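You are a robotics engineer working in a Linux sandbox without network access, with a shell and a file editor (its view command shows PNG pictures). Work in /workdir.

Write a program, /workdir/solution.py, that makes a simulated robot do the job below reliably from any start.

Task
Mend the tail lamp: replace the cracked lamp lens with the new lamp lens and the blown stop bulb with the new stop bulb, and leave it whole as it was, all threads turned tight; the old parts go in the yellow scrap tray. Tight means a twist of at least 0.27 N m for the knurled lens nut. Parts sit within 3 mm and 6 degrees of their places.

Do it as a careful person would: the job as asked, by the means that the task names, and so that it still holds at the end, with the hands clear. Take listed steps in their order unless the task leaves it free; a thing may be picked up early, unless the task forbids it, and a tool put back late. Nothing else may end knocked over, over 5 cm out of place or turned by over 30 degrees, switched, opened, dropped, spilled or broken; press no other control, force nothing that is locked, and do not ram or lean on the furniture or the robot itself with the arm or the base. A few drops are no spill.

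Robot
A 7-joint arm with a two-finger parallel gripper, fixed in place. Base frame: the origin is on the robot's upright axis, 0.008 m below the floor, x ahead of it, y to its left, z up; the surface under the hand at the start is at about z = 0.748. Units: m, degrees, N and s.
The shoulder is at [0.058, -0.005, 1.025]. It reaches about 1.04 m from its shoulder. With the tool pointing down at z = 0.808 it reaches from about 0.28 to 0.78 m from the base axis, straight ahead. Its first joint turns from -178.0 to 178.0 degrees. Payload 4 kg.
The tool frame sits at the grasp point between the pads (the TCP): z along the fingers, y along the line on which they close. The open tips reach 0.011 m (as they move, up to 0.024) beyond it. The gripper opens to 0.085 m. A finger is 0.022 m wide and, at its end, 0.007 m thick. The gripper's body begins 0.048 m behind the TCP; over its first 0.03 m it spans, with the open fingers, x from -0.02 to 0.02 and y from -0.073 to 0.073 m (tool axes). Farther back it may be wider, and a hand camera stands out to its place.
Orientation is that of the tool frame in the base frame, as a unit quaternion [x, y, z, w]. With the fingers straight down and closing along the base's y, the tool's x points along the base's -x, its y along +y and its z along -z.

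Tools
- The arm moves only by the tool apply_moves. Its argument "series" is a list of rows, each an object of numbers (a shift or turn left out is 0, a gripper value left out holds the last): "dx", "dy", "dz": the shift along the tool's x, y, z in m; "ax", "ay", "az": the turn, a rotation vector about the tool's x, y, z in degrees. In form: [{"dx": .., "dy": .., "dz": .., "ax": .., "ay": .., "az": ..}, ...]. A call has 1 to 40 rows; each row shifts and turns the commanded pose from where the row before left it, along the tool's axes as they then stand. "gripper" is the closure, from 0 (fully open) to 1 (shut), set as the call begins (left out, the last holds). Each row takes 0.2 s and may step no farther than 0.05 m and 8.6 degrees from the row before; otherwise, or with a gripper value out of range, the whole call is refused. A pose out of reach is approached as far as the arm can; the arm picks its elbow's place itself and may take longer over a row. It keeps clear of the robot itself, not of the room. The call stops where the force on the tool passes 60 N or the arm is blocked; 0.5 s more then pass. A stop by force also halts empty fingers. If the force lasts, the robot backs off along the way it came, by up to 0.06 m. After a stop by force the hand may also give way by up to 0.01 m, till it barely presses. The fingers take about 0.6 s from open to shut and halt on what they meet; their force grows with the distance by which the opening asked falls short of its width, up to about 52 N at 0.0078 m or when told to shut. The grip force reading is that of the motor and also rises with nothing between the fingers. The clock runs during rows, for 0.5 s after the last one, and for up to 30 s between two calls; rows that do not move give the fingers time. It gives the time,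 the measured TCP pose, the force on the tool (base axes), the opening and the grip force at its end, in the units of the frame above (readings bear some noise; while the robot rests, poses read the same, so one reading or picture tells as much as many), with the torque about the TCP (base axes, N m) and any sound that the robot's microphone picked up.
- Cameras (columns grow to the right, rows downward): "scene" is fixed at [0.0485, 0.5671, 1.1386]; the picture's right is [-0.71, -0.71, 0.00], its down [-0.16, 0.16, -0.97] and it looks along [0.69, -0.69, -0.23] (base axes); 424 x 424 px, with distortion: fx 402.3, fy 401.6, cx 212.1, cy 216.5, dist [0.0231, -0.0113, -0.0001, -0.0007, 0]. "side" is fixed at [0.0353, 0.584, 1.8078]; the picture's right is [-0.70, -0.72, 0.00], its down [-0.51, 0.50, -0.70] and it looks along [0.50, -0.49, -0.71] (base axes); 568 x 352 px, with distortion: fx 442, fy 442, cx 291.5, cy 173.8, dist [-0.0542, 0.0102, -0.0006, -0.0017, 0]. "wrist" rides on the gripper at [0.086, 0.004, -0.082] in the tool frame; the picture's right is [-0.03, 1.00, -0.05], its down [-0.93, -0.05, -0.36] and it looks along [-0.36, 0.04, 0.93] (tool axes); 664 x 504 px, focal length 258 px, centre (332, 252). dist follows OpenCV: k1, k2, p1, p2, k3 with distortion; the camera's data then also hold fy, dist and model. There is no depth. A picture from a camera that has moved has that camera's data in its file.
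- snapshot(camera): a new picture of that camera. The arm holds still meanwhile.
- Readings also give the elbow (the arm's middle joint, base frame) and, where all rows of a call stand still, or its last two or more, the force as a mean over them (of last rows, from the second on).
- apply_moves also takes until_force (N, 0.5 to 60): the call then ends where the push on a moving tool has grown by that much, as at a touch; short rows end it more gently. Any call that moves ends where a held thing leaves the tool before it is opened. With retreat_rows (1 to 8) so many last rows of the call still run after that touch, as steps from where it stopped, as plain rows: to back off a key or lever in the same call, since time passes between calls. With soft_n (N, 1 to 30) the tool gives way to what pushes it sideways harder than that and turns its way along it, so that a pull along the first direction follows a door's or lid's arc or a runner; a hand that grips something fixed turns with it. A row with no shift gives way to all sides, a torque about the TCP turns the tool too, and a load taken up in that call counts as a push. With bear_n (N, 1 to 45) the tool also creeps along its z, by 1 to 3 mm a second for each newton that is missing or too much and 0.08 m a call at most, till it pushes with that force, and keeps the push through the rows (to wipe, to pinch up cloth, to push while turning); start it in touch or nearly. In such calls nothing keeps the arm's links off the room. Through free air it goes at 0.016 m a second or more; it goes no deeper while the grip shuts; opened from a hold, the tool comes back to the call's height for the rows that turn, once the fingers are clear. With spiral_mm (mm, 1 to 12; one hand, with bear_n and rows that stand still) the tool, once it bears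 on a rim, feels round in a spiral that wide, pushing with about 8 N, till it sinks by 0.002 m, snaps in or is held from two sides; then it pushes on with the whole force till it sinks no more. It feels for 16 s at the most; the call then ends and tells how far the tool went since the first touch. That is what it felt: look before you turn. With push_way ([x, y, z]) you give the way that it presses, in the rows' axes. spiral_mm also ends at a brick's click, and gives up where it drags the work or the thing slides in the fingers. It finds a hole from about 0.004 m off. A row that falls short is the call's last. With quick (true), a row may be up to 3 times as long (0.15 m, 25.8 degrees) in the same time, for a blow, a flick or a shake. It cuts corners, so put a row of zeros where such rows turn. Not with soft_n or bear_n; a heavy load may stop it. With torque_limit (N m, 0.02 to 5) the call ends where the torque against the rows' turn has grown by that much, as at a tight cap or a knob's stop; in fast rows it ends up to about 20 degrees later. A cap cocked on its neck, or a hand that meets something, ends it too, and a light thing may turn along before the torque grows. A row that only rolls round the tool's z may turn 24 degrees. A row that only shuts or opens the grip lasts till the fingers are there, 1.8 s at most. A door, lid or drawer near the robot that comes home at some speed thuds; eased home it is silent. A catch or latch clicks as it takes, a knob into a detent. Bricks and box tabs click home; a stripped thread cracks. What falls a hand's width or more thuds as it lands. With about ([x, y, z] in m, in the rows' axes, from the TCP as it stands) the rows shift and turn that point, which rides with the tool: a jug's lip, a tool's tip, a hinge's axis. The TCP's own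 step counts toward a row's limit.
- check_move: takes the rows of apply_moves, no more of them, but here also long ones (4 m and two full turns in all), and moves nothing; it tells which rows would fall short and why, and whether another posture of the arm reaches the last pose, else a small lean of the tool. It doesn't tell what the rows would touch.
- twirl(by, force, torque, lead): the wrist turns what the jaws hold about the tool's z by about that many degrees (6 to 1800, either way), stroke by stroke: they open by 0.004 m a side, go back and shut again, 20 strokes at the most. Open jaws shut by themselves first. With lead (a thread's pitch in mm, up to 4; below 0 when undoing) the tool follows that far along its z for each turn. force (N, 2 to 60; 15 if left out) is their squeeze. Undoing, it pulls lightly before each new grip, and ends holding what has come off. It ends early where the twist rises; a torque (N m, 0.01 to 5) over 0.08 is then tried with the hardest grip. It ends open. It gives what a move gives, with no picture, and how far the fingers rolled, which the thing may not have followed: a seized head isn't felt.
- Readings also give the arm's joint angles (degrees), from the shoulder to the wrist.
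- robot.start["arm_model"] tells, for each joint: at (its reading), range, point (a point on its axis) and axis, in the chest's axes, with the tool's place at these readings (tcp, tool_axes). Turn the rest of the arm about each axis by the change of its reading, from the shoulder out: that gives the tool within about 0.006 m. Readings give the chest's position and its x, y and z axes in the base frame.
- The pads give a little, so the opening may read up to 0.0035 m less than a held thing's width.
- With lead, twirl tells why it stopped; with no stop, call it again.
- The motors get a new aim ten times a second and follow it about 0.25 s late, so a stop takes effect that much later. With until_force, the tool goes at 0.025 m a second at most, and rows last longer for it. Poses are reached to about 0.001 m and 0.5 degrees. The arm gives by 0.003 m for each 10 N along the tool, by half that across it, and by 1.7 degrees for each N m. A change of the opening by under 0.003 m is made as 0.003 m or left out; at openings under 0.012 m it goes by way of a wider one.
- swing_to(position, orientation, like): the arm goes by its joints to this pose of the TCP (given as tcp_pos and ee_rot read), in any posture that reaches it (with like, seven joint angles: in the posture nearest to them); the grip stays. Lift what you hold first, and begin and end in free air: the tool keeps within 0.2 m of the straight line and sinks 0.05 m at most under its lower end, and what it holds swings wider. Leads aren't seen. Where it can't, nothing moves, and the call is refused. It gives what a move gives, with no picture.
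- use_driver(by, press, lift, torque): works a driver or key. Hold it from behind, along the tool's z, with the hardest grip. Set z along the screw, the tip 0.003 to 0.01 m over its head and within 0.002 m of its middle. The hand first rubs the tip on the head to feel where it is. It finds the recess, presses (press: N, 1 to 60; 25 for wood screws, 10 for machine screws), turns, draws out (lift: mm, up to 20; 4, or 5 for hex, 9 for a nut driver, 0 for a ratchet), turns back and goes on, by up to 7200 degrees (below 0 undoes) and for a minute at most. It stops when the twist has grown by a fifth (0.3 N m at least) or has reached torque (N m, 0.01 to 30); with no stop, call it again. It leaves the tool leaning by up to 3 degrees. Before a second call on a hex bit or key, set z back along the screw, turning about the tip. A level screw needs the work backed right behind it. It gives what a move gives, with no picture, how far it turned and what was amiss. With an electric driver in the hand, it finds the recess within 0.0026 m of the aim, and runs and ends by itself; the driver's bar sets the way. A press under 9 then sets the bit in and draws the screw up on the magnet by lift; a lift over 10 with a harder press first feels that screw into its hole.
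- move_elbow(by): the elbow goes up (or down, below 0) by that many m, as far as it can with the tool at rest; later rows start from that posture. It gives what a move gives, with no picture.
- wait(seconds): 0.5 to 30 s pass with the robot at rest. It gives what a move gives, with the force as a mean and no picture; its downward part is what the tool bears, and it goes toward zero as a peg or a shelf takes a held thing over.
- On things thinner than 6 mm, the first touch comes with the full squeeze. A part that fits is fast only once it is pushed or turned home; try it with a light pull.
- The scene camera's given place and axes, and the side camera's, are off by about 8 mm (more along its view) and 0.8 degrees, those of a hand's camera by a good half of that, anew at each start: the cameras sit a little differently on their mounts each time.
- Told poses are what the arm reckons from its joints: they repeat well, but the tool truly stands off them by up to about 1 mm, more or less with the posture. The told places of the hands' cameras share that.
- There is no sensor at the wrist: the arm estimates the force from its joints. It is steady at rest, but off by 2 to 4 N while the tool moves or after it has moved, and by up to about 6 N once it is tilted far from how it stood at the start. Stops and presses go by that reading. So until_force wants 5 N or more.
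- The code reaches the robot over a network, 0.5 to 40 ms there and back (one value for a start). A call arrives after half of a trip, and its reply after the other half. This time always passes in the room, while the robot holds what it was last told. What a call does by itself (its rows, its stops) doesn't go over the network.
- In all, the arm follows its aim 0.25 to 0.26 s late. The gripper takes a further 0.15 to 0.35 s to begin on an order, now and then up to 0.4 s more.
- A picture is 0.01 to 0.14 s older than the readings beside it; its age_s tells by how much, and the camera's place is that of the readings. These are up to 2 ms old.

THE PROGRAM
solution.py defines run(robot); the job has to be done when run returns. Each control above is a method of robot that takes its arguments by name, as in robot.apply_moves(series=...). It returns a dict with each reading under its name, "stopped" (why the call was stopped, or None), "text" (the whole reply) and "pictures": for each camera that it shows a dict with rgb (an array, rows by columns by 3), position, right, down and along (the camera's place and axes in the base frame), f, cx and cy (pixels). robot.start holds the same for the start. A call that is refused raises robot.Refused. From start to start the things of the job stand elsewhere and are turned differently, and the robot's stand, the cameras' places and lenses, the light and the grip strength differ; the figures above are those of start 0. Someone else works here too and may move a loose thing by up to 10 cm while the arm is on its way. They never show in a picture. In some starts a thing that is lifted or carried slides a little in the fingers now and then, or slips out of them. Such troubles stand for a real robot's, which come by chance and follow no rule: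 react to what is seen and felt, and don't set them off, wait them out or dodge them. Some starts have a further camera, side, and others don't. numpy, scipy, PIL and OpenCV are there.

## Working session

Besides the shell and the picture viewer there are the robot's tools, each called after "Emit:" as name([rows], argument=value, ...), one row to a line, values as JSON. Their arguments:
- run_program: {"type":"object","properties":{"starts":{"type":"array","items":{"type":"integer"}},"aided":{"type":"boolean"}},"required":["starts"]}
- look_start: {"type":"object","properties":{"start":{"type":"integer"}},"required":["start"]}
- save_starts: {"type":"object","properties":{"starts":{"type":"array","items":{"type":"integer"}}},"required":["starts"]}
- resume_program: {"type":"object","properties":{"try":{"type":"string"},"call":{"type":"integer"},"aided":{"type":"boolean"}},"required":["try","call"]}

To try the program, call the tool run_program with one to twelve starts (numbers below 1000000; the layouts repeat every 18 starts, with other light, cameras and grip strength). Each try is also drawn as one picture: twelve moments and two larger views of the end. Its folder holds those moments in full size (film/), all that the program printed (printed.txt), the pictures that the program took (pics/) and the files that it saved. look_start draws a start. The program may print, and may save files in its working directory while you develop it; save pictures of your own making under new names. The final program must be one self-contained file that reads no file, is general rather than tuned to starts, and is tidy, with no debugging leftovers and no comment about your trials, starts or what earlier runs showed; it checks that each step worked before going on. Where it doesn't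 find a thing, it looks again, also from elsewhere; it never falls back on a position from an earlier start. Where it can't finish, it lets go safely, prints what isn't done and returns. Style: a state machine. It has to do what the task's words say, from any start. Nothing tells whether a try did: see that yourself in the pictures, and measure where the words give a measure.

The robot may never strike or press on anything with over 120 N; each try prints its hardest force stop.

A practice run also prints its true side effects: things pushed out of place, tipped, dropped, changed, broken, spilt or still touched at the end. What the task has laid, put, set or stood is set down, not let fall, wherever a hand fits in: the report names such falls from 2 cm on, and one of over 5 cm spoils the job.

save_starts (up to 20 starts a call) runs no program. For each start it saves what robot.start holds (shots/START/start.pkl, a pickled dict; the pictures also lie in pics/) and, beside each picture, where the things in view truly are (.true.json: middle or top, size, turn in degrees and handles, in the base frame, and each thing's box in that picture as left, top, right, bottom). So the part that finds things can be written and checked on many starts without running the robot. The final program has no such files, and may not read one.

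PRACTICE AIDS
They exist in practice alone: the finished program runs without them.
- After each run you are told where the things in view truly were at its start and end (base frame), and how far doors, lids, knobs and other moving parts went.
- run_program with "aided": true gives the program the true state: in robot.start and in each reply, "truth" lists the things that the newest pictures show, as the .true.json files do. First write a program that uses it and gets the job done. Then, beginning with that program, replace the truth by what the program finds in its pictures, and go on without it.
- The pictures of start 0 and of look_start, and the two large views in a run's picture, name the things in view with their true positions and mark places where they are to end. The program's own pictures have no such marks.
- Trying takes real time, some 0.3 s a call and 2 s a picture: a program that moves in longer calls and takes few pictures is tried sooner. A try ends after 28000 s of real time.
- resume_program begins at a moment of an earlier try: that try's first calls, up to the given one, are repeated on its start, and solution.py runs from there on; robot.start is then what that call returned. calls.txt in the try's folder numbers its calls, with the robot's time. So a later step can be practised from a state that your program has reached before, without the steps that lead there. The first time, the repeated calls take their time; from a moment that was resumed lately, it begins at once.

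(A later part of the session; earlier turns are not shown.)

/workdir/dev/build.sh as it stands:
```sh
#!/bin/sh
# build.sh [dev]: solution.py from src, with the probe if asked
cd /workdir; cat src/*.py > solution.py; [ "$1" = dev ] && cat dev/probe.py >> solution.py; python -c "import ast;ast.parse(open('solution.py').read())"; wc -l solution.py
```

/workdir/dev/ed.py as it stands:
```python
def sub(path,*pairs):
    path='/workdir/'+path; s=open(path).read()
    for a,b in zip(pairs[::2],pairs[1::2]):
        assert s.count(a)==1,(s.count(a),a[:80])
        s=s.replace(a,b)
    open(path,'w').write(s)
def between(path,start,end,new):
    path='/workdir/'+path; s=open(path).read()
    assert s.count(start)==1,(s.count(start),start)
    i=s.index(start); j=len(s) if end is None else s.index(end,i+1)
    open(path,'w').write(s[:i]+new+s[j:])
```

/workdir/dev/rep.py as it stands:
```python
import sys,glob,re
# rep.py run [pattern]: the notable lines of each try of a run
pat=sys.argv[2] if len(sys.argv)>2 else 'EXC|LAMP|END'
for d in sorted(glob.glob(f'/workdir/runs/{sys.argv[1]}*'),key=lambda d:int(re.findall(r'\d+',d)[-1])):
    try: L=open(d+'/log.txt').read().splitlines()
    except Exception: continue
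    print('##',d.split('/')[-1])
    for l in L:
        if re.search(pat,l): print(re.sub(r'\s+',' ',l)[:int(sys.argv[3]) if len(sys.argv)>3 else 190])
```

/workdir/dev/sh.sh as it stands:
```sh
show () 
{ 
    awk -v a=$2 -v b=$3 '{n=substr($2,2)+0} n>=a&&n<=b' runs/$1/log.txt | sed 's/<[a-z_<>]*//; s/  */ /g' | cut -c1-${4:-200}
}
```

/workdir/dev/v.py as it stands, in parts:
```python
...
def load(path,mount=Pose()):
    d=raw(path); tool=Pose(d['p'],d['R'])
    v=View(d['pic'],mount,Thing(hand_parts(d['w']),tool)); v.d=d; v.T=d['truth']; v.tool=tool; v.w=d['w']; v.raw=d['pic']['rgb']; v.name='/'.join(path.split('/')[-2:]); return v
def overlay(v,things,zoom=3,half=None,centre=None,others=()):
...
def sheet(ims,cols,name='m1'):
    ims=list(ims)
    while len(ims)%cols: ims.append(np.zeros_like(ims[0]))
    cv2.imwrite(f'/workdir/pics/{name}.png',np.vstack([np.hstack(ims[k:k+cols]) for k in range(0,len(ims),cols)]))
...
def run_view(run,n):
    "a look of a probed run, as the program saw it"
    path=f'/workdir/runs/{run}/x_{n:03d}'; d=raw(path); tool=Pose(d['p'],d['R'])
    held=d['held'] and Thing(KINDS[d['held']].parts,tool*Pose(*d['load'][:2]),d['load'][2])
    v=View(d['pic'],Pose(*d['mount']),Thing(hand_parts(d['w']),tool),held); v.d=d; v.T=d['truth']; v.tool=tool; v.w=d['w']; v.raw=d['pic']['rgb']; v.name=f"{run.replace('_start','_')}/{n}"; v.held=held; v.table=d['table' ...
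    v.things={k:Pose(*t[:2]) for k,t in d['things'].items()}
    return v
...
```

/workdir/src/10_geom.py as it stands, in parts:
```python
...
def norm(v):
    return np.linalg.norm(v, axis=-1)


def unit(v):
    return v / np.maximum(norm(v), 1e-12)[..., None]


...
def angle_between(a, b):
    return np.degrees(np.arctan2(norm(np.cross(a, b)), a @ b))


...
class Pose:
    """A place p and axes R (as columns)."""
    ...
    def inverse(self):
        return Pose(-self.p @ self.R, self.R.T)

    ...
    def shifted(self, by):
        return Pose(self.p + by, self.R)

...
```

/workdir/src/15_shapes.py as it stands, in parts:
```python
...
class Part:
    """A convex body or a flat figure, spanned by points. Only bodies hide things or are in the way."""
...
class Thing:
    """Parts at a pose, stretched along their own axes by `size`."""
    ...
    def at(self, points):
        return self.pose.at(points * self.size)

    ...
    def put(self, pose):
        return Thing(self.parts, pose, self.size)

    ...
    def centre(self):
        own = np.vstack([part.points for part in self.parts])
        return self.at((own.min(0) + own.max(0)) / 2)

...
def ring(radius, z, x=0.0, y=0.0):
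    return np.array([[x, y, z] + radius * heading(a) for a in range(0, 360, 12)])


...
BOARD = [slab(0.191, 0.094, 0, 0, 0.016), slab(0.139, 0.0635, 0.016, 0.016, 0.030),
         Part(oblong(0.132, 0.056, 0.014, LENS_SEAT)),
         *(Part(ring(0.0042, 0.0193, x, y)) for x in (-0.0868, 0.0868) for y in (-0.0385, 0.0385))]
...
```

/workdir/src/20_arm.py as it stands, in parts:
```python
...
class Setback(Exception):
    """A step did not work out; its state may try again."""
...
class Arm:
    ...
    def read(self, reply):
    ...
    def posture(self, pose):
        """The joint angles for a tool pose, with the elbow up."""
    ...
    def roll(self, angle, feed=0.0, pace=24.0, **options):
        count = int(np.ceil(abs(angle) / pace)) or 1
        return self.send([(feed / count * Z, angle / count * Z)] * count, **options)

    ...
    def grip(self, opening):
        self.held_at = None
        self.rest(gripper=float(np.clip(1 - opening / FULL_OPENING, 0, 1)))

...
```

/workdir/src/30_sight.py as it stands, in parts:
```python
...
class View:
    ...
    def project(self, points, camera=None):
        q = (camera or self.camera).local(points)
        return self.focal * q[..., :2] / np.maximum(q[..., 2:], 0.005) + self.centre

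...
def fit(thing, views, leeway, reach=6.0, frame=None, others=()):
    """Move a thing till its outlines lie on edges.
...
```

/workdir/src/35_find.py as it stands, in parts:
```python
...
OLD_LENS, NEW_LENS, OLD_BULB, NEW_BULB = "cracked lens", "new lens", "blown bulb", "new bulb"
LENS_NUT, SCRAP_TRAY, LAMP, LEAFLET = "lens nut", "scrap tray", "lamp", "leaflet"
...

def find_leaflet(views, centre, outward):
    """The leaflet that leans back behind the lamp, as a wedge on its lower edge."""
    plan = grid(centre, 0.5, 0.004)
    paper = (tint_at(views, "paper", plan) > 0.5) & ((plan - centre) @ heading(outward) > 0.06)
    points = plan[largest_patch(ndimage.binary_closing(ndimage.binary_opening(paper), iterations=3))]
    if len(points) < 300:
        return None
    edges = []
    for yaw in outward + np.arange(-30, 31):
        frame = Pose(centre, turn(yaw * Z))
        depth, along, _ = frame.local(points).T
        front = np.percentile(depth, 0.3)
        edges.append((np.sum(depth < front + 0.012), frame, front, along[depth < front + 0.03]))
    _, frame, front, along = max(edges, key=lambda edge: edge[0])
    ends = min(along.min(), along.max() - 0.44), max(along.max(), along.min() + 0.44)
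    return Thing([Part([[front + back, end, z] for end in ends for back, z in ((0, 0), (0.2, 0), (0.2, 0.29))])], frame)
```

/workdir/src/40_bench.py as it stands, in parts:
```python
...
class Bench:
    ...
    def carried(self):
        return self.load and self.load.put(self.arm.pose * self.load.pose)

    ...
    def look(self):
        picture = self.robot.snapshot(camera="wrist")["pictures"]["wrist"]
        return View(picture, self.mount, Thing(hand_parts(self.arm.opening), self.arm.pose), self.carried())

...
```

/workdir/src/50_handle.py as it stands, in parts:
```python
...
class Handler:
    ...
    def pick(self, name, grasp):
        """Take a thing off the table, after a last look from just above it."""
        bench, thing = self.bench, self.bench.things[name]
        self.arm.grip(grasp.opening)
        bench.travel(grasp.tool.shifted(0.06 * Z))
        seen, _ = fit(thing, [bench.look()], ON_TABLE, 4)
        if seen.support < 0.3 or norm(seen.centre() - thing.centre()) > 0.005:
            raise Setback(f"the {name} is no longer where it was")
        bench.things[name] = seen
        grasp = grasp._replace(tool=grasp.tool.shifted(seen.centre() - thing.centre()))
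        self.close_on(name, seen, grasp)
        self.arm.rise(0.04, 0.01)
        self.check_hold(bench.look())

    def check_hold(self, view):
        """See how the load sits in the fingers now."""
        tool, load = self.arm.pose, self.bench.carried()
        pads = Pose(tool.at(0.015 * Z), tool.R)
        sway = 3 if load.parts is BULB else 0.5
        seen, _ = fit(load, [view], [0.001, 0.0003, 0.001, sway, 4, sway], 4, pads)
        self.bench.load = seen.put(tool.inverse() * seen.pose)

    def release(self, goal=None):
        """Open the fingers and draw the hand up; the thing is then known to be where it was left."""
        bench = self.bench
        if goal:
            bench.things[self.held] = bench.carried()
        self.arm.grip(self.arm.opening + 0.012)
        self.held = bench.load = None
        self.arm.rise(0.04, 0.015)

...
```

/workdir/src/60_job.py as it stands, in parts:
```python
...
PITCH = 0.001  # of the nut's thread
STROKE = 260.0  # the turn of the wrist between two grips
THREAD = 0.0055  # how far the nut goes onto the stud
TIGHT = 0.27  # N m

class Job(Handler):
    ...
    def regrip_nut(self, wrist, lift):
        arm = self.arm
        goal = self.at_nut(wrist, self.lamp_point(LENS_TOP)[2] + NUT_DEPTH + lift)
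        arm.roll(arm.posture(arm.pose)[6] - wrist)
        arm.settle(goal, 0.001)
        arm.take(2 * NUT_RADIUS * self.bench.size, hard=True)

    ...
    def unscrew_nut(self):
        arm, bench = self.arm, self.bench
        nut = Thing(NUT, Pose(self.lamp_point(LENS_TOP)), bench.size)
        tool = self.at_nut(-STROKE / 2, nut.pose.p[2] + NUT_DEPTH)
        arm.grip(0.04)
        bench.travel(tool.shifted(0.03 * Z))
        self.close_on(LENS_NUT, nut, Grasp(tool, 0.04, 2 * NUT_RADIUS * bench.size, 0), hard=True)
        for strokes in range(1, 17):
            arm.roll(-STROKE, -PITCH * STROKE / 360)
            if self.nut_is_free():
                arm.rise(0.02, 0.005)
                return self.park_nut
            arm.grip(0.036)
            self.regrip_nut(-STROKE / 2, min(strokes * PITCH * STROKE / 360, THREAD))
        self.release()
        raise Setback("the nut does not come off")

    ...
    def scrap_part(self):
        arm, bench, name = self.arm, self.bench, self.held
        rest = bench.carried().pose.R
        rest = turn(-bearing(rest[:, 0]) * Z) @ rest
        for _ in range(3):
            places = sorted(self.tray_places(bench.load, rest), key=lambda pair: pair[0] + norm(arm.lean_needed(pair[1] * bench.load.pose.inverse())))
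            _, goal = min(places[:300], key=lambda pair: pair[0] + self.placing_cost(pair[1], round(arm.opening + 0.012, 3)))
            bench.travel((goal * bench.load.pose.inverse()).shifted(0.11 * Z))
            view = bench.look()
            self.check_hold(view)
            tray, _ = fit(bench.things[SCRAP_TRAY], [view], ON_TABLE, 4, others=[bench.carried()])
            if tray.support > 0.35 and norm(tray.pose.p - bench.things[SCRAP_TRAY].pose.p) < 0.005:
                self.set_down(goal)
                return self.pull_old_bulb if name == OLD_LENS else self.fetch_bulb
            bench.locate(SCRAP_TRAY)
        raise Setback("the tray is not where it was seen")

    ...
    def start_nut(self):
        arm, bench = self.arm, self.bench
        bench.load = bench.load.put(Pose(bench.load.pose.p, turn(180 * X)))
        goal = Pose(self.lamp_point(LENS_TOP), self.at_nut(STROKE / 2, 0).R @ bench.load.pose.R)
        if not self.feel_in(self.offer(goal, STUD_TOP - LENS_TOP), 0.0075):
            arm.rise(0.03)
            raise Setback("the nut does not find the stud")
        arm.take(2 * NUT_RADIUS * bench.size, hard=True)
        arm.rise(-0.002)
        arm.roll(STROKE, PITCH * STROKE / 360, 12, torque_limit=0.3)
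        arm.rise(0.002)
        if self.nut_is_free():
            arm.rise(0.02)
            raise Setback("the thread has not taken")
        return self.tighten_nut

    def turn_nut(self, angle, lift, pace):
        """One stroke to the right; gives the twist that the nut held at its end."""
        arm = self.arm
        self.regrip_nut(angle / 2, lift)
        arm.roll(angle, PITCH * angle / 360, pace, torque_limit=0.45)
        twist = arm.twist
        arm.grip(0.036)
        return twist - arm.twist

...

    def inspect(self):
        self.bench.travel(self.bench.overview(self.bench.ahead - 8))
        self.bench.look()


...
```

View /workdir/pics/m1.png

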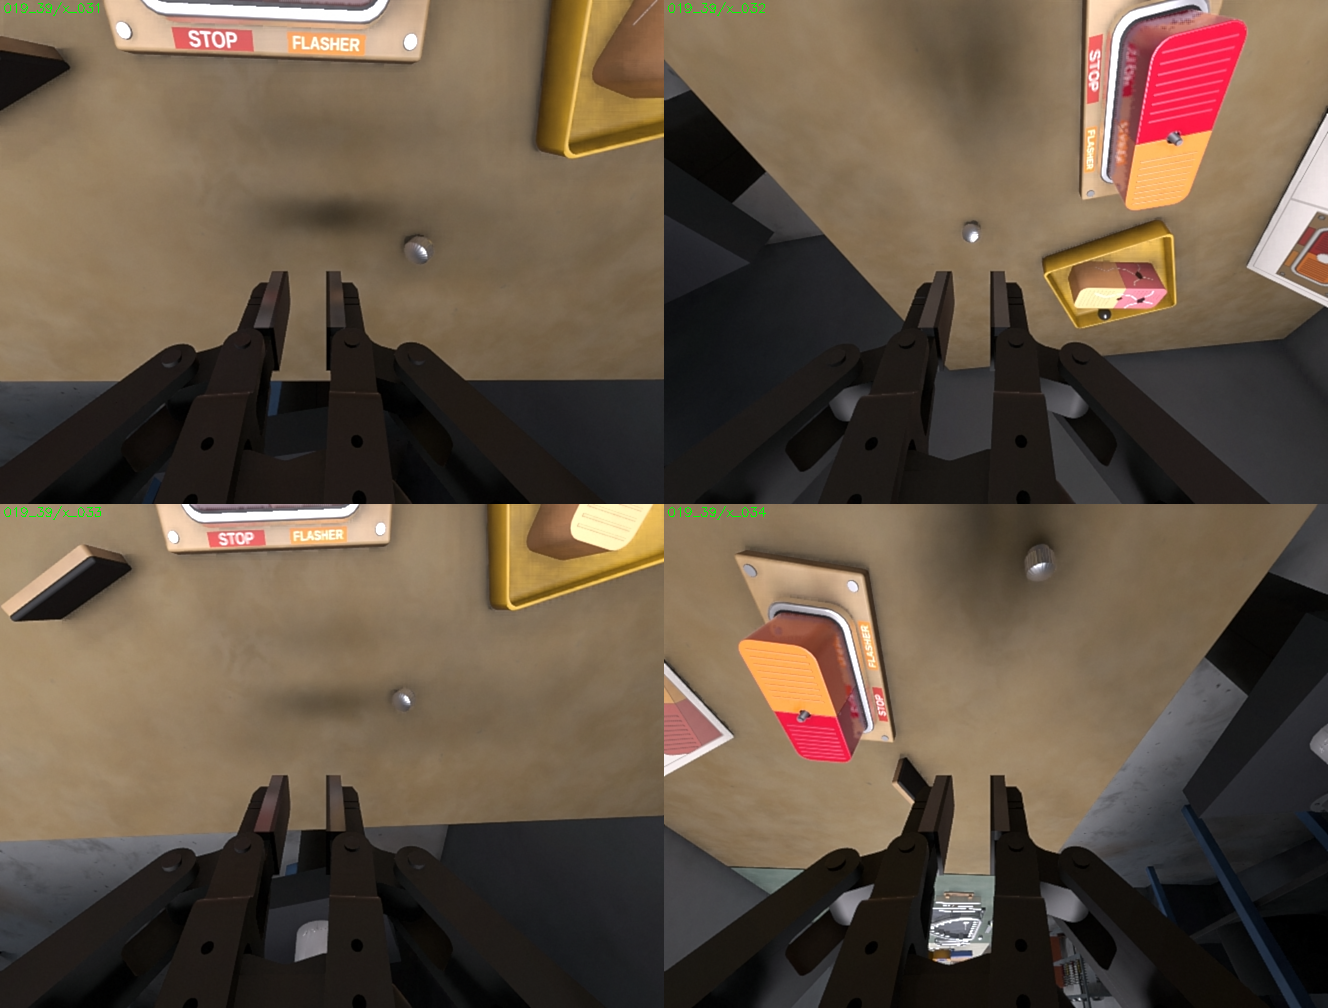

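```bash
cd /workdir && python - <<'EOF'
exec(open('/workdir/dev/ed.py').read())
between('src/50_handle.py','    def check_hold(','    def release','''    def check_hold(self, view):
        """See how the load sits in the fingers now."""
        seen = find_in_hand(self.bench.carried(), view, self.arm.pose)
        self.bench.load = seen.put(self.arm.pose.inverse() * seen.pose)

''')
sub('src/35_find.py','def find_leaflet(','''def find_in_hand(load, view, tool):
    """A held thing: where it is thought to be, or where it has slid to between the pads."""
    pads = Pose(tool.at(0.015 * Z), tool.R)
    stayed, _ = fit(load, [view], [0.0007, 0.0003, 0.0007, 0.5, 2, 0.5], 2.5, pads)
    away = unit(pads.p - view.camera.p)
    across = np.cross(tool.y, away)
    starts = [load.put(load.pose.shifted(u * across + v * away)) for u in np.arange(-0.009, 0.01, 0.003) for v in (-0.005, 0, 0.005)]
    slid = [fit(start, [view], [0.002, 0.0003, 0.002, 0.5, 4, 0.5], 4, pads)[0] for start in starts]
    slid = max(slid, key=lambda thing: thing.support - 4 * norm(thing.centre() - load.centre()))
    return slid if slid.support > stayed.support + 0.1 else stayed


def find_leaflet(''')
between('src/60_job.py','    def turn_nut(','    def inspect','''    def run_nut_down(self):
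        arm = self.arm
        while self.turned < 9 * 360:
            self.regrip_nut(STROKE / 2, max(THREAD - PITCH * self.turned / 360, 0.001))
            start = arm.posture(arm.pose)[6]
            stopped = arm.roll(STROKE, PITCH * STROKE / 360, 14, torque_limit=0.3)
            self.turned += max(start - arm.posture(arm.pose)[6], 60)
            if stopped:
                break
        return self.tighten_nut

    def tighten_nut(self):
        """Turn on in small steps. A stop by torque would roll the hand back and undo the nut."""
        arm = self.arm
        self.regrip_nut(30, max(THREAD - PITCH * self.turned / 360, 0))
        idle, twists = arm.twist, [0.0]
        while len(twists) < 16 and min(twists[-2:]) < FIRM:
            arm.roll(5)
            twists.append(arm.twist - idle)
        arm.grip(0.036)
        twist = sorted(twists)[-2] - max(0, arm.twist - idle)
        print("twist", round(twist, 2), len(twists), round(self.turned))
        if twist > TIGHT:
            self.release()
            return self.inspect
        if self.turned < 9 * 360:
            return self.run_nut_down
        raise Setback("the nut does not come tight")

''')
sub('src/60_job.py','TIGHT = 0.27  # N m','TIGHT, FIRM = 0.27, 0.48  # the twist that the nut must have, and the twist aimed at',
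'''            arm.grip(0.036)
            self.regrip_nut(-STROKE''','''            self.regrip_nut(-STROKE''',
'''        arm.roll(arm.posture(arm.pose)[6] - wrist)
''','''        if arm.opening < 0.033:
            arm.grip(0.036)
        arm.roll(arm.posture(arm.pose)[6] - wrist)
''',
'''            raise Setback("the thread has not taken")
        return self.tighten_nut''','''            raise Setback("the thread has not taken")
        self.turned = STROKE
        return self.run_nut_down''',
'''        view = bench.look()
        self.check_hold(view)
        lamp, _ = fit(Thing(BOARD, bench.lamp.pose, bench.size), [view], [0.0005, 0.0005, 0.0003], 2, others=[bench.carried()])
        tool = (goal * bench.load.pose.inverse())
''','''        self.check_hold(bench.look())
        tool = goal * bench.load.pose.inverse()
''')
EOF
cat > dev/t5.py <<'EOF'
exec(open('/workdir/dev/v.py').read())
import re
NAMES={OLD_LENS:'cracked lamp lens',NEW_LENS:'new lamp lens',OLD_BULB:'blown stop bulb',NEW_BULB:'new stop bulb',LENS_NUT:'knurled lens nut'}
ims=[]; E={}
for d in sorted(sum((glob.glob(f'/workdir/runs/{a}*') for a in sys.argv[1:]),[])):
    r=d.split('/')[-1]
    for f in sorted(glob.glob(d+'/x_*.pkl')):
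        q=pickle.load(open(f,'rb'))
        if not q['held'] or not re.match('pick|offer|put_aside|scrap|feel|hover',q['who']) or NAMES[q['held']] not in q['fresh']: continue
        v=run_view(r,int(f[-7:-4])); t=v.T[NAMES[q['held']]]
        s=find_in_hand(v.held,v,v.tool)
        e0,e1=[((x.centre()-t['centre'])@v.tool.R*1000).round(1) for x in (v.held,s)]
        E.setdefault(q['held'],[]).append([*e1,angle_between(s.pose.z,Z)-t['tilt'],s.support])
        if max(norm(e0),norm(e1))>3.2:
            print(v.name,q['held'],q['who'][:8],e0,e1,'tilt %.0f %.0f/%d sup %.2f'%(angle_between(v.held.pose.z,Z),angle_between(s.pose.z,Z),t['tilt'],s.support))
            if norm(e1)>3.2: ims.append(overlay(v,[s],330))
for k,a in E.items(): print(k,len(a),np.mean(a,0).round(2),np.std(a,0).round(2))
if ims: sheet(ims[:16],4)
EOF
time python dev/t5.py 018 019
```

```text
018_0/10 lens nut put_asid [-0.1 -0.5 -4.8] [ 0.9 -0.4 -3.4] tilt 0 0/1 sup 0.73
019_38/11 cracked lens scrap_pa [ 0.1  0.6 -5.5] [0.2 0.7 1. ] tilt 6 6/6 sup 0.70
019_38/25 new bulb offer<in [-0.  -0.2  7.1] [-0.   0.4  0.7] tilt 0 6/4 sup 0.59
019_41/10 lens nut put_asid [ 2.2 -0.6 -2.4] [ 1.5 -0.6 -2.3] tilt 0 1/0 sup 0.65
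019_41/19 new bulb put_asid [-2.4 -1.   2.8] [-1.4 -0.2  2.5] tilt 81 79/79 sup 0.55
019_41/31 new lens offer<se [ 1.1  1.  -4.2] [0.8 0.  1. ] tilt 0 0/1 sup 0.76
019_41/32 new lens offer<se [ 1.2  2.1 -2.6] [0.9 1.1 0.7] tilt 0 1/1 sup 0.77
019_42/11 cracked lens scrap_pa [ 0.4 -0.2 -4.2] [ 0.2 -0.1 -1.1] tilt 5 6/5 sup 0.73
lens nut 21 [-0.24 -0.08 -1.27  0.37  0.72] [0.79 0.5  0.91 0.51 0.06]
cracked lens 9 [-0.11  0.06  0.79 -0.1   0.72] [0.43 0.48 1.01 0.77 0.01]
blown bulb 9 [-1.16 -0.51  0.59 -0.33  0.67] [0.7  0.53 0.39 5.92 0.08]
new bulb 28 [-0.58 -0.22  0.59  0.31  0.57] [0.68 0.51 0.95 1.08 0.07]
new lens 15 [-0.43  0.1   0.58  0.22  0.76] [0.65 0.4  0.71 0.9  0.03]
real	1m3.694s
user	1m3.287s
sys	0m0.117s
```

```bash
cd /workdir && cat > dev/t4.py <<'EOF'
exec(open('/workdir/dev/v.py').read())
ims=[]
for n in (31,32,33,34):
    v=run_view('019_start39',n); t=v.T['knurled lens nut']; print(t)
    c=v.project(np.array(t['centre']))
    ims+= [overlay(v,[Thing([Part(ring(.0001,0))],Pose((9,9,9)))],330,25,c)]
sheet(ims,4)
EOF
python dev/t4.py; dev/build.sh dev
```

```text
{'name': 'knurled lens nut', 'centre': [0.472, -0.221, 0.742], 'size': [0.023, 0.023, 0.018], 'yaw': 63.0, 'tilt': 50, 'foot_top_z': [0.725, 0.76]}
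{'name': 'knurled lens nut', 'centre': [0.472, -0.221, 0.742], 'size': [0.023, 0.023, 0.018], 'yaw': 63.0, 'tilt': 50, 'foot_top_z': [0.725, 0.76]}
{'name': 'knurled lens nut', 'centre': [0.472, -0.221, 0.742], 'size': [0.023, 0.023, 0.018], 'yaw': 63.0, 'tilt': 50, 'foot_top_z': [0.725, 0.76]}
{'name': 'knurled lens nut', 'centre': [0.472, -0.221, 0.742], 'size': [0.023, 0.023, 0.018], 'yaw': 63.0, 'tilt': 50, 'foot_top_z': [0.725, 0.76]}
1374 solution.py
```

View /workdir/pics/m1.png

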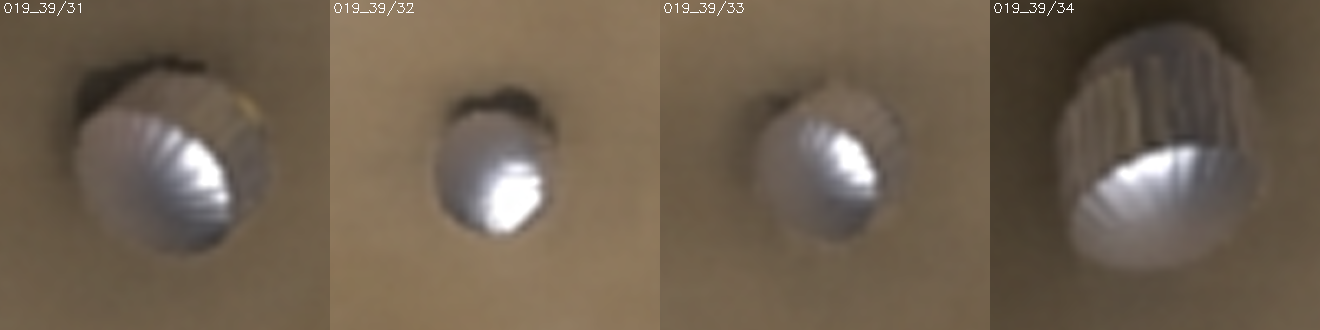

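Emit:
run_program(starts=[44,45,46,47,48,49,50,51,52,53,54,55], aided=true)

```text
start 44: the program ran to its end; ended at 552 s after 322 calls; force stops 0; side effects: none; picture: runs/020_start44/film.png
truly, at the start (base frame, m): new lamp lens middle [0.519, 0.251, 0.763], turned -91.0 degrees; new stop bulb middle [0.514, 0.556, 0.748], turned 117.0 degrees; knurled lens nut middle [0.603, 0.376, 0.833], turned -43.0 degrees; cracked lamp lens middle [0.603, 0.376, 0.797], turned -43.0 degrees; yellow scrap tray top [0.797, 0.211, 0.741], turned -45.0 degrees; bulb holder block middle [0.456, 0.486, 0.743], turned 7.0 degrees
truly, at the end (base frame, m): new lamp lens middle [0.603, 0.376, 0.797], turned -44.0 degrees; new stop bulb middle [0.577, 0.4, 0.797], turned 105.0 degrees; knurled lens nut middle [0.603, 0.376, 0.833], turned -54.0 degrees; cracked lamp lens middle [0.799, 0.212, 0.767], turned 165.0 degrees; blown stop bulb middle [0.816, 0.14, 0.761], turned -88.0 degrees; yellow scrap tray top [0.797, 0.211, 0.741], turned -45.0 degrees; bulb holder block middle [0.456, 0.486, 0.743], turned 7.0 degrees; yellow scrap tray middle [0.797, 0.211, 0.752], turned -45.0 degrees; leaflet middle [0.696, 0.588, 0.867], turned -45.0 degrees
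twist 0.43 4 2328

start 45: the program ran to its end; ended at 492 s after 294 calls; force stops 0; side effects: none; picture: runs/020_start45/film.png
truly, at the start (base frame, m): new lamp lens middle [0.656, 0.369, 0.761], turned 42.0 degrees; new stop bulb middle [0.556, -0.019, 0.746], turned -166.0 degrees; knurled lens nut middle [0.7, -0.003, 0.828], turned -83.0 degrees; cracked lamp lens middle [0.7, -0.003, 0.793], turned -83.0 degrees; yellow scrap tray top [0.764, -0.287, 0.739], turned -76.0 degrees
truly, at the end (base frame, m): new lamp lens middle [0.701, -0.004, 0.793], turned -83.0 degrees; new stop bulb middle [0.696, 0.031, 0.794], turned 66.0 degrees; knurled lens nut middle [0.7, -0.003, 0.828], turned 3.0 degrees; cracked lamp lens middle [0.734, -0.279, 0.765], turned 105.0 degrees; blown stop bulb middle [0.788, -0.223, 0.758], turned -159.0 degrees; yellow scrap tray top [0.765, -0.287, 0.739], turned -76.0 degrees; yellow scrap tray middle [0.765, -0.287, 0.75], turned -76.0 degrees; leaflet middle [0.934, 0.02, 0.877], turned -83.0 degrees; bulb holder block middle [0.677, 0.224, 0.741], turned -52.0 degrees
twist 0.51 11 1947

start 46: the program ran to its end; ended at 621 s after 368 calls; force stops 0; side effects: none; picture: runs/020_start46/film.png
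truly, at the start (base frame, m): new lamp lens middle [0.738, -0.014, 0.769], turned 78.0 degrees; new stop bulb middle [0.692, -0.111, 0.754], turned 83.0 degrees; knurled lens nut middle [0.641, -0.223, 0.835], turned -98.0 degrees; cracked lamp lens middle [0.641, -0.223, 0.801], turned -98.0 degrees; yellow scrap tray top [0.623, -0.487, 0.748], turned -83.0 degrees; bulb holder block middle [0.629, 0.052, 0.75], turned -142.0 degrees
truly, at the end (base frame, m): new lamp lens middle [0.642, -0.223, 0.801], turned -98.0 degrees; new stop bulb middle [0.646, -0.19, 0.801], turned 36.0 degrees; knurled lens nut middle [0.641, -0.223, 0.835], turned 5.0 degrees; cracked lamp lens middle [0.59, -0.475, 0.773], turned 97.0 degrees; blown stop bulb middle [0.67, -0.407, 0.759], turned 135.0 degrees; yellow scrap tray top [0.623, -0.487, 0.748], turned -83.0 degrees; yellow scrap tray middle [0.623, -0.487, 0.76], turned -83.0 degrees
twist 0.68 12 2252

start 47: the program ran to its end; ended at 520 s after 308 calls; force stops 0; side effects: none; picture: runs/020_start47/film.png
truly, at the start (base frame, m): new lamp lens middle [0.399, 0.265, 0.756], turned -82.0 degrees; new stop bulb middle [0.534, 0.538, 0.741], turned 86.0 degrees; knurled lens nut middle [0.614, 0.326, 0.824], turned -54.0 degrees; cracked lamp lens middle [0.614, 0.326, 0.789], turned -54.0 degrees; yellow scrap tray top [0.799, 0.136, 0.734], turned -71.0 degrees
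truly, at the end (base frame, m): new lamp lens middle [0.614, 0.327, 0.789], turned -54.0 degrees; new stop bulb middle [0.594, 0.354, 0.789], turned 95.0 degrees; knurled lens nut middle [0.614, 0.326, 0.824], turned 76.0 degrees; cracked lamp lens middle [0.769, 0.127, 0.76], turned 109.0 degrees; blown stop bulb middle [0.86, 0.125, 0.754], turned 175.0 degrees; yellow scrap tray top [0.799, 0.136, 0.734], turned -71.0 degrees; yellow scrap tray middle [0.799, 0.136, 0.745], turned -71.0 degrees; bulb holder block middle [0.429, 0.463, 0.736], turned -68.0 degrees; leaflet middle [0.736, 0.518, 0.861], turned -60.0 degrees
twist 0.48 8 1955

start 48: the program ran to its end; ended at 209 s after 109 calls; force stops 0; side effects: none; picture: runs/020_start48/film.png
truly, at the start (base frame, m): new lamp lens middle [0.756, -0.009, 0.772], turned 83.0 degrees; new stop bulb middle [0.511, 0.029, 0.757], turned 34.0 degrees; knurled lens nut middle [0.666, -0.137, 0.839], turned -85.0 degrees; cracked lamp lens middle [0.666, -0.137, 0.804], turned -85.0 degrees; yellow scrap tray top [0.725, -0.395, 0.75], turned -86.0 degrees; bulb holder block middle [0.56, 0.106, 0.752], turned -134.0 degrees; leaflet middle [0.929, -0.159, 0.875], turned -89.0 degrees
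truly, at the end (base frame, m): new lamp lens middle [0.756, -0.009, 0.772], turned 83.0 degrees; new stop bulb middle [0.511, 0.029, 0.757], turned 34.0 degrees; knurled lens nut middle [0.516, -0.137, 0.756], turned 18.0 degrees; cracked lamp lens middle [0.666, -0.138, 0.804], turned -85.0 degrees; yellow scrap tray top [0.725, -0.395, 0.75], turned -86.0 degrees; leaflet middle [0.929, -0.159, 0.875], turned -89.0 degrees; yellow scrap tray middle [0.725, -0.395, 0.762], turned -86.0 degrees; bulb holder block middle [0.56, 0.106, 0.752], turned -134.0 degrees
lift_old_lens: it slipped out of the fingers

start 49: the program ran to its end; ended at 569 s after 350 calls; force stops 0; side effects: none; picture: runs/020_start49/film.png
truly, at the start (base frame, m): new lamp lens middle [0.608, -0.44, 0.773], turned -68.0 degrees; new stop bulb middle [0.484, -0.389, 0.758], turned -129.0 degrees; knurled lens nut middle [0.496, -0.534, 0.84], turned -123.0 degrees; cracked lamp lens middle [0.496, -0.534, 0.806], turned -123.0 degrees; yellow scrap tray top [0.375, -0.761, 0.752], turned -128.0 degrees
truly, at the end (base frame, m): new lamp lens middle [0.496, -0.535, 0.806], turned -124.0 degrees; new stop bulb middle [0.515, -0.506, 0.806], turned 26.0 degrees; knurled lens nut middle [0.496, -0.534, 0.84], turned 168.0 degrees; cracked lamp lens middle [0.377, -0.764, 0.777], turned -98.0 degrees; blown stop bulb middle [0.327, -0.77, 0.771], turned -13.0 degrees; yellow scrap tray top [0.375, -0.762, 0.752], turned -128.0 degrees; yellow scrap tray middle [0.375, -0.762, 0.762], turned -128.0 degrees
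twist 0.16 16 320
twist 0.0 16 415
twist 0.3 3 2166

start 50: the program ran to its end; ended at 554 s after 318 calls; force stops 0; side effects: none; picture: runs/020_start50/film.png
truly, at the start (base frame, m): new lamp lens middle [0.46, 0.601, 0.76], turned 120.0 degrees; new stop bulb middle [0.442, 0.426, 0.744], turned -133.0 degrees; knurled lens nut middle [0.582, 0.426, 0.828], turned -38.0 degrees; cracked lamp lens middle [0.582, 0.426, 0.793], turned -38.0 degrees; yellow scrap tray top [0.789, 0.276, 0.738], turned -28.0 degrees; bulb holder block middle [0.342, 0.532, 0.74], turned -9.0 degrees
truly, at the end (base frame, m): new lamp lens middle [0.583, 0.426, 0.793], turned -38.0 degrees; new stop bulb middle [0.555, 0.447, 0.793], turned 115.0 degrees; knurled lens nut middle [0.582, 0.426, 0.828], turned -9.0 degrees; cracked lamp lens middle [0.79, 0.276, 0.764], turned -178.0 degrees; blown stop bulb middle [0.814, 0.226, 0.758], turned -97.0 degrees; yellow scrap tray top [0.789, 0.276, 0.738], turned -28.0 degrees; yellow scrap tray middle [0.789, 0.276, 0.749], turned -28.0 degrees; bulb holder block middle [0.342, 0.532, 0.74], turned -9.0 degrees
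twist 0.95 3 2498

start 51: the program ran to its end; ended at 500 s after 299 calls; force stops 0; side effects: none; picture: runs/020_start51/film.png
truly, at the start (base frame, m): new lamp lens middle [0.728, 0.375, 0.758], turned 139.0 degrees; new stop bulb middle [0.691, 0.234, 0.743], turned 58.0 degrees; knurled lens nut middle [0.666, 0.02, 0.827], turned -80.0 degrees; cracked lamp lens middle [0.666, 0.02, 0.791], turned -80.0 degrees; yellow scrap tray top [0.75, -0.214, 0.737], turned -81.0 degrees; bulb holder block middle [0.561, 0.18, 0.739], turned -108.0 degrees
truly, at the end (base frame, m): new lamp lens middle [0.667, 0.02, 0.791], turned -80.0 degrees; new stop bulb middle [0.66, 0.055, 0.792], turned 133.0 degrees; knurled lens nut middle [0.666, 0.02, 0.827], turned 33.0 degrees; cracked lamp lens middle [0.749, -0.199, 0.762], turned 129.0 degrees; blown stop bulb middle [0.716, -0.281, 0.756], turned 169.0 degrees; yellow scrap tray top [0.75, -0.214, 0.737], turned -81.0 degrees; yellow scrap tray middle [0.75, -0.214, 0.748], turned -81.0 degrees; bulb holder block middle [0.561, 0.18, 0.739], turned -108.0 degrees
twist 0.01 16 1406
twist 0.28 4 1987

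start 52: the program ran to its end; ended at 542 s after 319 calls; force stops 0; side effects: none; picture: runs/020_start52/film.png
truly, at the start (base frame, m): new lamp lens middle [0.007, 0.795, 0.774], turned 63.0 degrees; new stop bulb middle [0.209, 0.669, 0.759], turned 20.0 degrees; knurled lens nut middle [0.317, 0.597, 0.84], turned -30.0 degrees; cracked lamp lens middle [0.317, 0.597, 0.806], turned -30.0 degrees; yellow scrap tray top [0.557, 0.477, 0.752], turned -34.0 degrees; bulb holder block middle [0.087, 0.623, 0.755], turned -152.0 degrees
truly, at the end (base frame, m): new lamp lens middle [0.316, 0.597, 0.806], turned -30.0 degrees; new stop bulb middle [0.287, 0.614, 0.806], turned 136.0 degrees; knurled lens nut middle [0.317, 0.597, 0.84], turned 73.0 degrees; cracked lamp lens middle [0.519, 0.503, 0.777], turned -123.0 degrees; blown stop bulb middle [0.569, 0.416, 0.771], turned -154.0 degrees; yellow scrap tray top [0.557, 0.477, 0.752], turned -34.0 degrees; yellow scrap tray middle [0.557, 0.477, 0.762], turned -34.0 degrees; bulb holder block middle [0.087, 0.623, 0.755], turned -152.0 degrees
twist 0.45 16 2268

start 53: the program ran to its end; ended at 538 s after 313 calls; force stops 0; side effects: none; picture: runs/020_start53/film.png
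truly, at the start (base frame, m): new lamp lens middle [0.66, 0.406, 0.758], turned -59.0 degrees; new stop bulb middle [0.528, 0.349, 0.743], turned -36.0 degrees; knurled lens nut middle [0.652, 0.271, 0.826], turned -59.0 degrees; cracked lamp lens middle [0.652, 0.271, 0.791], turned -59.0 degrees; yellow scrap tray top [0.797, 0.062, 0.736], turned -75.0 degrees; bulb holder block middle [0.441, 0.432, 0.738], turned -52.0 degrees
truly, at the end (base frame, m): new lamp lens middle [0.652, 0.272, 0.791], turned -59.0 degrees; new stop bulb middle [0.634, 0.301, 0.791], turned 87.0 degrees; knurled lens nut middle [0.652, 0.271, 0.826], turned -18.0 degrees; cracked lamp lens middle [0.781, 0.072, 0.762], turned 105.0 degrees; blown stop bulb middle [0.836, 0.134, 0.756], turned -164.0 degrees; yellow scrap tray top [0.797, 0.062, 0.736], turned -75.0 degrees; yellow scrap tray middle [0.797, 0.062, 0.748], turned -75.0 degrees; bulb holder block middle [0.441, 0.432, 0.738], turned -52.0 degrees
twist 0.82 8 2311

start 54: the program ran to its end; ended at 484 s after 284 calls; force stops 0; side effects: none; picture: runs/020_start54/film.png
truly, at the start (base frame, m): new lamp lens middle [0.73, 0.198, 0.773], turned 142.0 degrees; new stop bulb middle [0.536, -0.004, 0.759], turned -139.0 degrees; knurled lens nut middle [0.713, -0.002, 0.84], turned -76.0 degrees; cracked lamp lens middle [0.713, -0.002, 0.806], turned -76.0 degrees; yellow scrap tray top [0.796, -0.263, 0.753], turned -80.0 degrees; yellow scrap tray middle [0.796, -0.263, 0.764], turned -80.0 degrees
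truly, at the end (base frame, m): new lamp lens middle [0.713, -0.002, 0.806], turned -76.0 degrees; new stop bulb middle [0.705, 0.031, 0.806], turned 65.0 degrees; knurled lens nut middle [0.713, -0.002, 0.84], turned 109.0 degrees; cracked lamp lens middle [0.794, -0.248, 0.778], turned 130.0 degrees; blown stop bulb middle [0.763, -0.301, 0.772], turned -157.0 degrees; yellow scrap tray top [0.797, -0.263, 0.753], turned -80.0 degrees; yellow scrap tray middle [0.797, -0.263, 0.764], turned -80.0 degrees
twist 0.51 7 1882

start 55: the program ran to its end; ended at 549 s after 334 calls; force stops 0; side effects: none; picture: runs/020_start55/film.png
truly, at the start (base frame, m): new lamp lens middle [0.835, 0.233, 0.771], turned 38.0 degrees; new stop bulb middle [0.716, 0.044, 0.757], turned 91.0 degrees; knurled lens nut middle [0.659, -0.078, 0.837], turned -87.0 degrees; cracked lamp lens middle [0.659, -0.078, 0.803], turned -87.0 degrees; yellow scrap tray top [0.687, -0.323, 0.751], turned -95.0 degrees
truly, at the end (base frame, m): new lamp lens middle [0.659, -0.078, 0.803], turned -87.0 degrees; new stop bulb middle [0.657, -0.044, 0.803], turned 35.0 degrees; knurled lens nut middle [0.659, -0.078, 0.836], turned 101.0 degrees; cracked lamp lens middle [0.687, -0.35, 0.776], turned 145.0 degrees; blown stop bulb middle [0.65, -0.256, 0.77], turned 147.0 degrees; yellow scrap tray top [0.687, -0.323, 0.751], turned -95.0 degrees; yellow scrap tray middle [0.687, -0.323, 0.763], turned -95.0 degrees; leaflet middle [0.916, -0.183, 0.871], turned -85.0 degrees; bulb holder block middle [0.54, 0.179, 0.753], turned -87.0 degrees
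twist 0.55 7 2187
```

```bash
cd /workdir; . dev/sh.sh; show 020_start48 100 103 260; for s in 44 46 49 50 51 52 53; do echo "## $s $(awk '/STATE start_nut/{f=1} f' runs/020_start$s/log.txt | grep -m1 "gripper': 1.0" | grep -o 'w 0.[0-9]* [0-9.]*')"; tac runs/020_start$s/log.txt | awk '{print} /torque_limit/{exit}' | tac | grep Tz | sed -E 's/^ *[0-9.]+ #[0-9]+ +([a-z]+).*Tz ([-0-9.]+) w ([0-9.]+).*/\1:\2/; s/roll:/ /; s/settle/s/; s/rest/G/' | tr '\n' ' '; echo; done; python dev/rep.py 020 'EXC|bear_n|thud' 170 | grep -B1 -v '^##'
```

```text
 198.1 #100 rest 1 {'gripper': 0.468} [ 666.8 -139.6 823.5] F [-1.7, -1.8, 0.9] Tz 0.01 w 0.0516 31.4 q [-27, 73, 105] 
 199.8 #101 rise 13 [ 666.8 -139.7 862.4] F [-1.3, -0.1, 0.4] Tz -0.13 w 0.0455 0.0 q [-28, 77, 104] stopped in row 7: the held thing left the tool; the commanded pose is now the measured one
 199.8 #101 EXC lift_old_lens Dropped('it slipped out of the fingers')
 199.8 #102 LOOK 11 [ 7.7 3.5 17.5]
 201.1 #103 travel 3 [ 666.7 -139.2 935.5] F [-1.7, 0.0, 0.9] Tz 0.15 w 0.0455 0.1 q [-28, 88, 104] 
## 44 w 0.0239 75.0
 -0.18 G:-0.05  -0.08 G:-0.21  0.25  0.43  0.55 G:0.0 G:0.0 rise:0.09 travel:0.06 raise:0.13 
## 46 w 0.0227 85.9
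 -0.38 G:0.02  -0.21 G:0.17  0.36  0.68  0.64  0.74  0.55  0.37  0.16  0.31  0.63  0.99  0.85 G:-0.01 G:-0.02 rise:-0.33 travel:-0.12 raise:-0.21 
## 49 w 0.0237 85.0
 -0.45 G:-0.12  -0.26 s:-0.3 G:-0.35  0.21  0.36 G:-0.09 G:-0.07 rise:-0.24 travel:-0.26 raise:-0.33 
## 50 w 0.024 86.4
 -0.42 G:0.03  0.3 s:0.23 s:0.19 G:0.02  0.97  1.09 G:0.02 G:0.03 rise:0.07 travel:0.15 raise:0.13 
## 51 w 0.024 90.1
 -0.36 G:0.17  0.16 s:0.16 G:-0.05  0.16  0.46  0.69 G:0.18 G:0.17 rise:0.06 travel:-0.02 raise:-0.09 
## 52 w 0.0236 35.7
 -0.38 G:-0.11  -0.26 s:-0.26 s:-0.26 G:-0.03  0.15  0.27  0.2  0.19  -0.05  0.04  0.07  0.36  0.42  0.37  0.24  0.11  0.13  0.28  0.42 G:-0.06 G:-0.07 rise:-0.2 travel:-0.09 raise:-0.25 
## 53 w 0.0239 58.9
 -0.06 G:0.14  -0.07 s:-0.05 G:-0.19  0.16  0.09  -0.24  0.47  0.18  0.77  1.09 G:-0.05 G:-0.04 rise:-0.11 travel:-0.04 raise:-0.1 
## 020_start46
 483.9 #302 rest<feel_in<start_nut 3 {'bear_n': 8} [ 641.7 -224.6 858.9] F [-1.6, -0.8, 3.9] Tz -0.1 w 0.0227 64.8 q [-18, 70, 122] stopped in row 3: it sank and bears ag
--
## 020_start48
 199.8 #101 EXC lift_old_lens Dropped('it slipped out of the fingers')
## 020_start49
 406.7 #253 rest<feel_in<start_nut 3 {'bear_n': 8} [ 495.8 -534.3 862.3] F [0.8, 2.4, 1.0] Tz -0.3 w 0.0237 50.6 q [-18, 85, 125] stopped in row 3: it sank and bears agai
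```

```bash
cd /workdir && cat > dev/events.py <<'EOF'
import sys,glob,pickle,numpy as np,re
NAMES={'cracked lens':'cracked lamp lens','new lens':'new lamp lens','blown bulb':'blown stop bulb','new bulb':'new stop bulb','lens nut':'knurled lens nut'}
for d in sorted(sum((glob.glob(f'/workdir/runs/{a}*') for a in sys.argv[1:]),[])):
    last={}; touched=set(); out=[]
    for f in sorted(glob.glob(d+'/x_*.pkl')):
        q=pickle.load(open(f,'rb'))
        h=NAMES.get(q['held'])
        if h: last.pop(h,None)
        for k in q['fresh']:
            t=q['truth'][k]; c=np.array(t.get('centre',t.get('top')))[:2]
            if k==h: continue
            if k in last and np.linalg.norm(c-last[k])>0.004: out.append(f"{k} moved {np.linalg.norm(c-last[k])*1000:.0f} at {f[-7:-4]} {q['who'][:34]}")
            last[k]=c
    for l in open(d+'/log.txt'):
        m=re.search(r'HOLD (.*) before err \[(.*?)\] tilt (\S+) .* after err \[(.*?)\] tilt (\S+) sup (\S+)',l)
        if m:
            a,b=[np.array(m[i].split(),float) for i in (2,4)]
            if max(np.linalg.norm(a),np.linalg.norm(b))>3.6: out.append(f"slide {m[1]} {l.split()[1]} {a} {m[3]} -> {b} {m[5]} {m[6]}")
    for o in out: print(d.split('/')[-1],o)
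EOF
python dev/events.py 019_start43 020; . dev/sh.sh; show 019_start43 264 268 170 | grep -v Tz
```

```text
019_start43 knurled lens nut moved 22 at 039 pick<fetch_nut<<module><_run_code
019_start43 knurled lens nut moved 64 at 040 look_at<look_closely<locate<fetch_
020_start55 slide new lens #237 [ 1.9 -0.  -3.8] 0.4/1 -> [0.1 0.1 0.4] 0.4/1 -1.00
020_start55 slide new lens #241 [ 0.5 -0.3 -6.5] 0.3/1 -> [-0.1 -0.5  0. ] 1.2/1 -1.00
 408.6 #264 LOOK 38 look_at [ 8.7 3.5 18.2]
 408.6 #264 CAND lens nut ['err [-0.7 0.6 0.9] tilt 0.0/0 sup 0.42 sc 0.88', 'err [-2.2 -3.6 2. ] tilt 0.0/0 sup 0.20 sc 0.21']
 408.6 #264 GRASP lens nut cost 0.0 demerit 0.0 lean 0.0 bench 0.0 0.038 [-26. 45. 0. 99. -0. 36. -4.]
 413.9 #268 LOOK 39 pick [ 8.6 3.6 18. ]
 413.9 #268 FIT pick moved [ 0.8 0.9 -0.1] [0. 0. 0.] sup 0.15
 413.9 #268 EXC fetch_nut Setback('the lens nut is no longer where it was')
 413.9 #268 STATE fetch_nut cpu 19
```

```bash
cd /workdir && cat > dev/press.py <<'EOF'
import sys,glob,re,numpy as np
for d in sorted(sum((glob.glob(f'/workdir/runs/{a}*') for a in sys.argv[1:]),[])):
    out=[]
    for l in open(d+'/log.txt'):
        m=re.search(r'   (press_bulb|feel_in<insert|rest<grip<take<close_on<press).*?\[(.*?)\] F \[(.*?)\] Tz \S+ w (\S+) (\S+)',l)
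        if m: out.append((m[1][:4],float(m[2].split()[2]),float(m[3].split(',')[2]),float(m[5]),'snap' in l))
    if out: print(d[-2:],'grip',out[-1][3],' '.join(f"{o[0][0]}{o[1]-out[1][1]:.1f}/{o[2]:.0f}{'*'*o[4]}" for o in out[1:]))
EOF
python dev/press.py 019 020; python dev/rep.py 020 'CAND (lens nut|new bulb|new lens)' 95 | grep -v '##' | sed -E 's/^ ?[0-9.]+ #[0-9]+ CAND //' | sort | awk '{k=$1$2; for(i=1;i<=NF;i++){if($i=="sup")s=$(i+1); if($i=="sc"){c=$(i+1)+0;break}}; a[k]=a[k]" "s"/"c} END{for(k in a)print k,a[k]}'
```

```text
38 grip 96.6 r0.0/-1
39 grip 55.7 r0.0/3 p-0.1/7 p-0.2/10 p-0.1/15 p-0.2/19 p-0.3/23 p-0.4/28 p-1.4/32*
40 grip 81.6 r0.0/0 p0.0/4 p-0.1/9 p-0.2/12 p-0.2/16 p-0.3/20 p-0.4/24 p-0.5/28 p-1.5/30*
41 grip 72.6 r0.0/-0 p-0.1/4 p0.1/8 p0.0/11 p0.0/16 p0.0/20 p-0.1/24 p-0.1/29 p-1.1/32*
42 grip 63.1 r0.0/1 p-0.1/5 p-0.1/9 p-0.1/13 p-0.2/17 p-0.2/22 p-0.2/26 p-0.3/30 p-0.5/34 p-1.2/37*
43 grip 58.3 r0.0/2 p-0.2/6 p-0.3/9 p-0.3/13 p-0.4/17 p-0.8/21 p-0.9/26 p-1.0/30 p-2.0/33*
44 grip 76.1 r0.0/-1 p-0.5/3 p-0.7/7 p-0.7/10 p-0.7/14 p-0.8/18 p-0.9/22 p-1.7/25*
45 grip 69.8 r0.0/-1 p-0.1/3 p-0.2/7 p-0.3/10 p-0.3/15 p-0.4/19 p-0.4/23 p-1.5/28*
46 grip 87.0 r0.0/4 p-0.2/8 p-0.4/12 p-0.8/16 p-1.5/19*
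47 grip 53.8 r0.0/-1 p0.1/3 p0.0/7 p0.0/11 p-0.1/15 p-0.1/20 p-0.2/24 p-1.4/27*
49 grip 87.7 r0.0/-1
50 grip 89.1 r0.0/2 p-0.1/6 p-0.2/9 p-0.2/13 p-0.3/16 p-0.4/20 p-1.5/24*
51 grip 91.9 r0.0/2 p-0.1/5 p-0.4/10 p-1.4/12*
52 grip 36.4 r0.0/-0 p-0.1/4 p-0.1/8 p-0.2/12 p-0.2/16 p-0.2/20 p-0.3/24 p-0.3/28 p-0.4/32 p-1.3/34*
53 grip 59.5 r0.0/0 p-0.1/4 p-0.5/8 p-0.5/11 p-0.6/15 p-0.6/20 p-1.4/22*
54 grip 76.7 r0.0/1 p-0.1/5 p-0.2/10 p-0.3/13 p-1.4/16*
55 grip 64.9 r0.0/-1 p-0.1/3 p-0.1/7 p-0.1/12 p-0.2/16 p-0.2/20 p-0.3/25 p-0.3/30 p-1.4/33*
newlens  0.80/0.97 0.87/0.41 0.85/0.27 0.89/0.93 0.88/0.59 0.85/0.61 0.81/0.95 0.86/0.22 0.88/0.93 0.85/0.95 0.67/0.94 0.88/0.56 0.80/0.52 0.80/0.19 0.86/0.95 0.84/0.94 0.81/0.78 0.78/0.93 0.84/0.46 0.87/0.92 0.75/0.42 0.87/0.62 0.79/0.36
lensnut  0.56/0.73 0.66/0.91 0.61/0.94 0.61/0.88 0.52/0.94 0.60/0.84 0.60/0.94 0.57/0.93 0.56/0.92 0.60/0.89 0.66/0.87
newbulb  0.58/0.79 0.45/0.59 0.56/0.55 0.67/0.66 0.70/0.33 0.51/0.46 0.68/0.6 0.51/0.74 0.61/0.68 0.59/0.63 0.58/0.65 0.67/0.66 0.48/0.46 0.63/0.63 0.56/0.45 0.42/0.52 0.63/0.68 0.47/0.67 0.61/0.61 0.62/0.65 0.63/0.64 0.48/0.58 0.60/0.8 0.61/0.7 0.62/0.64 0.60/0.65 0.49/0.62 0.45/0.46 0.53/0.48 0.54/0.62 0.21/0.3 0.23/0.31 0.22/0.32 0.20/0.31 0.25/0.46 0.24/0.51
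```

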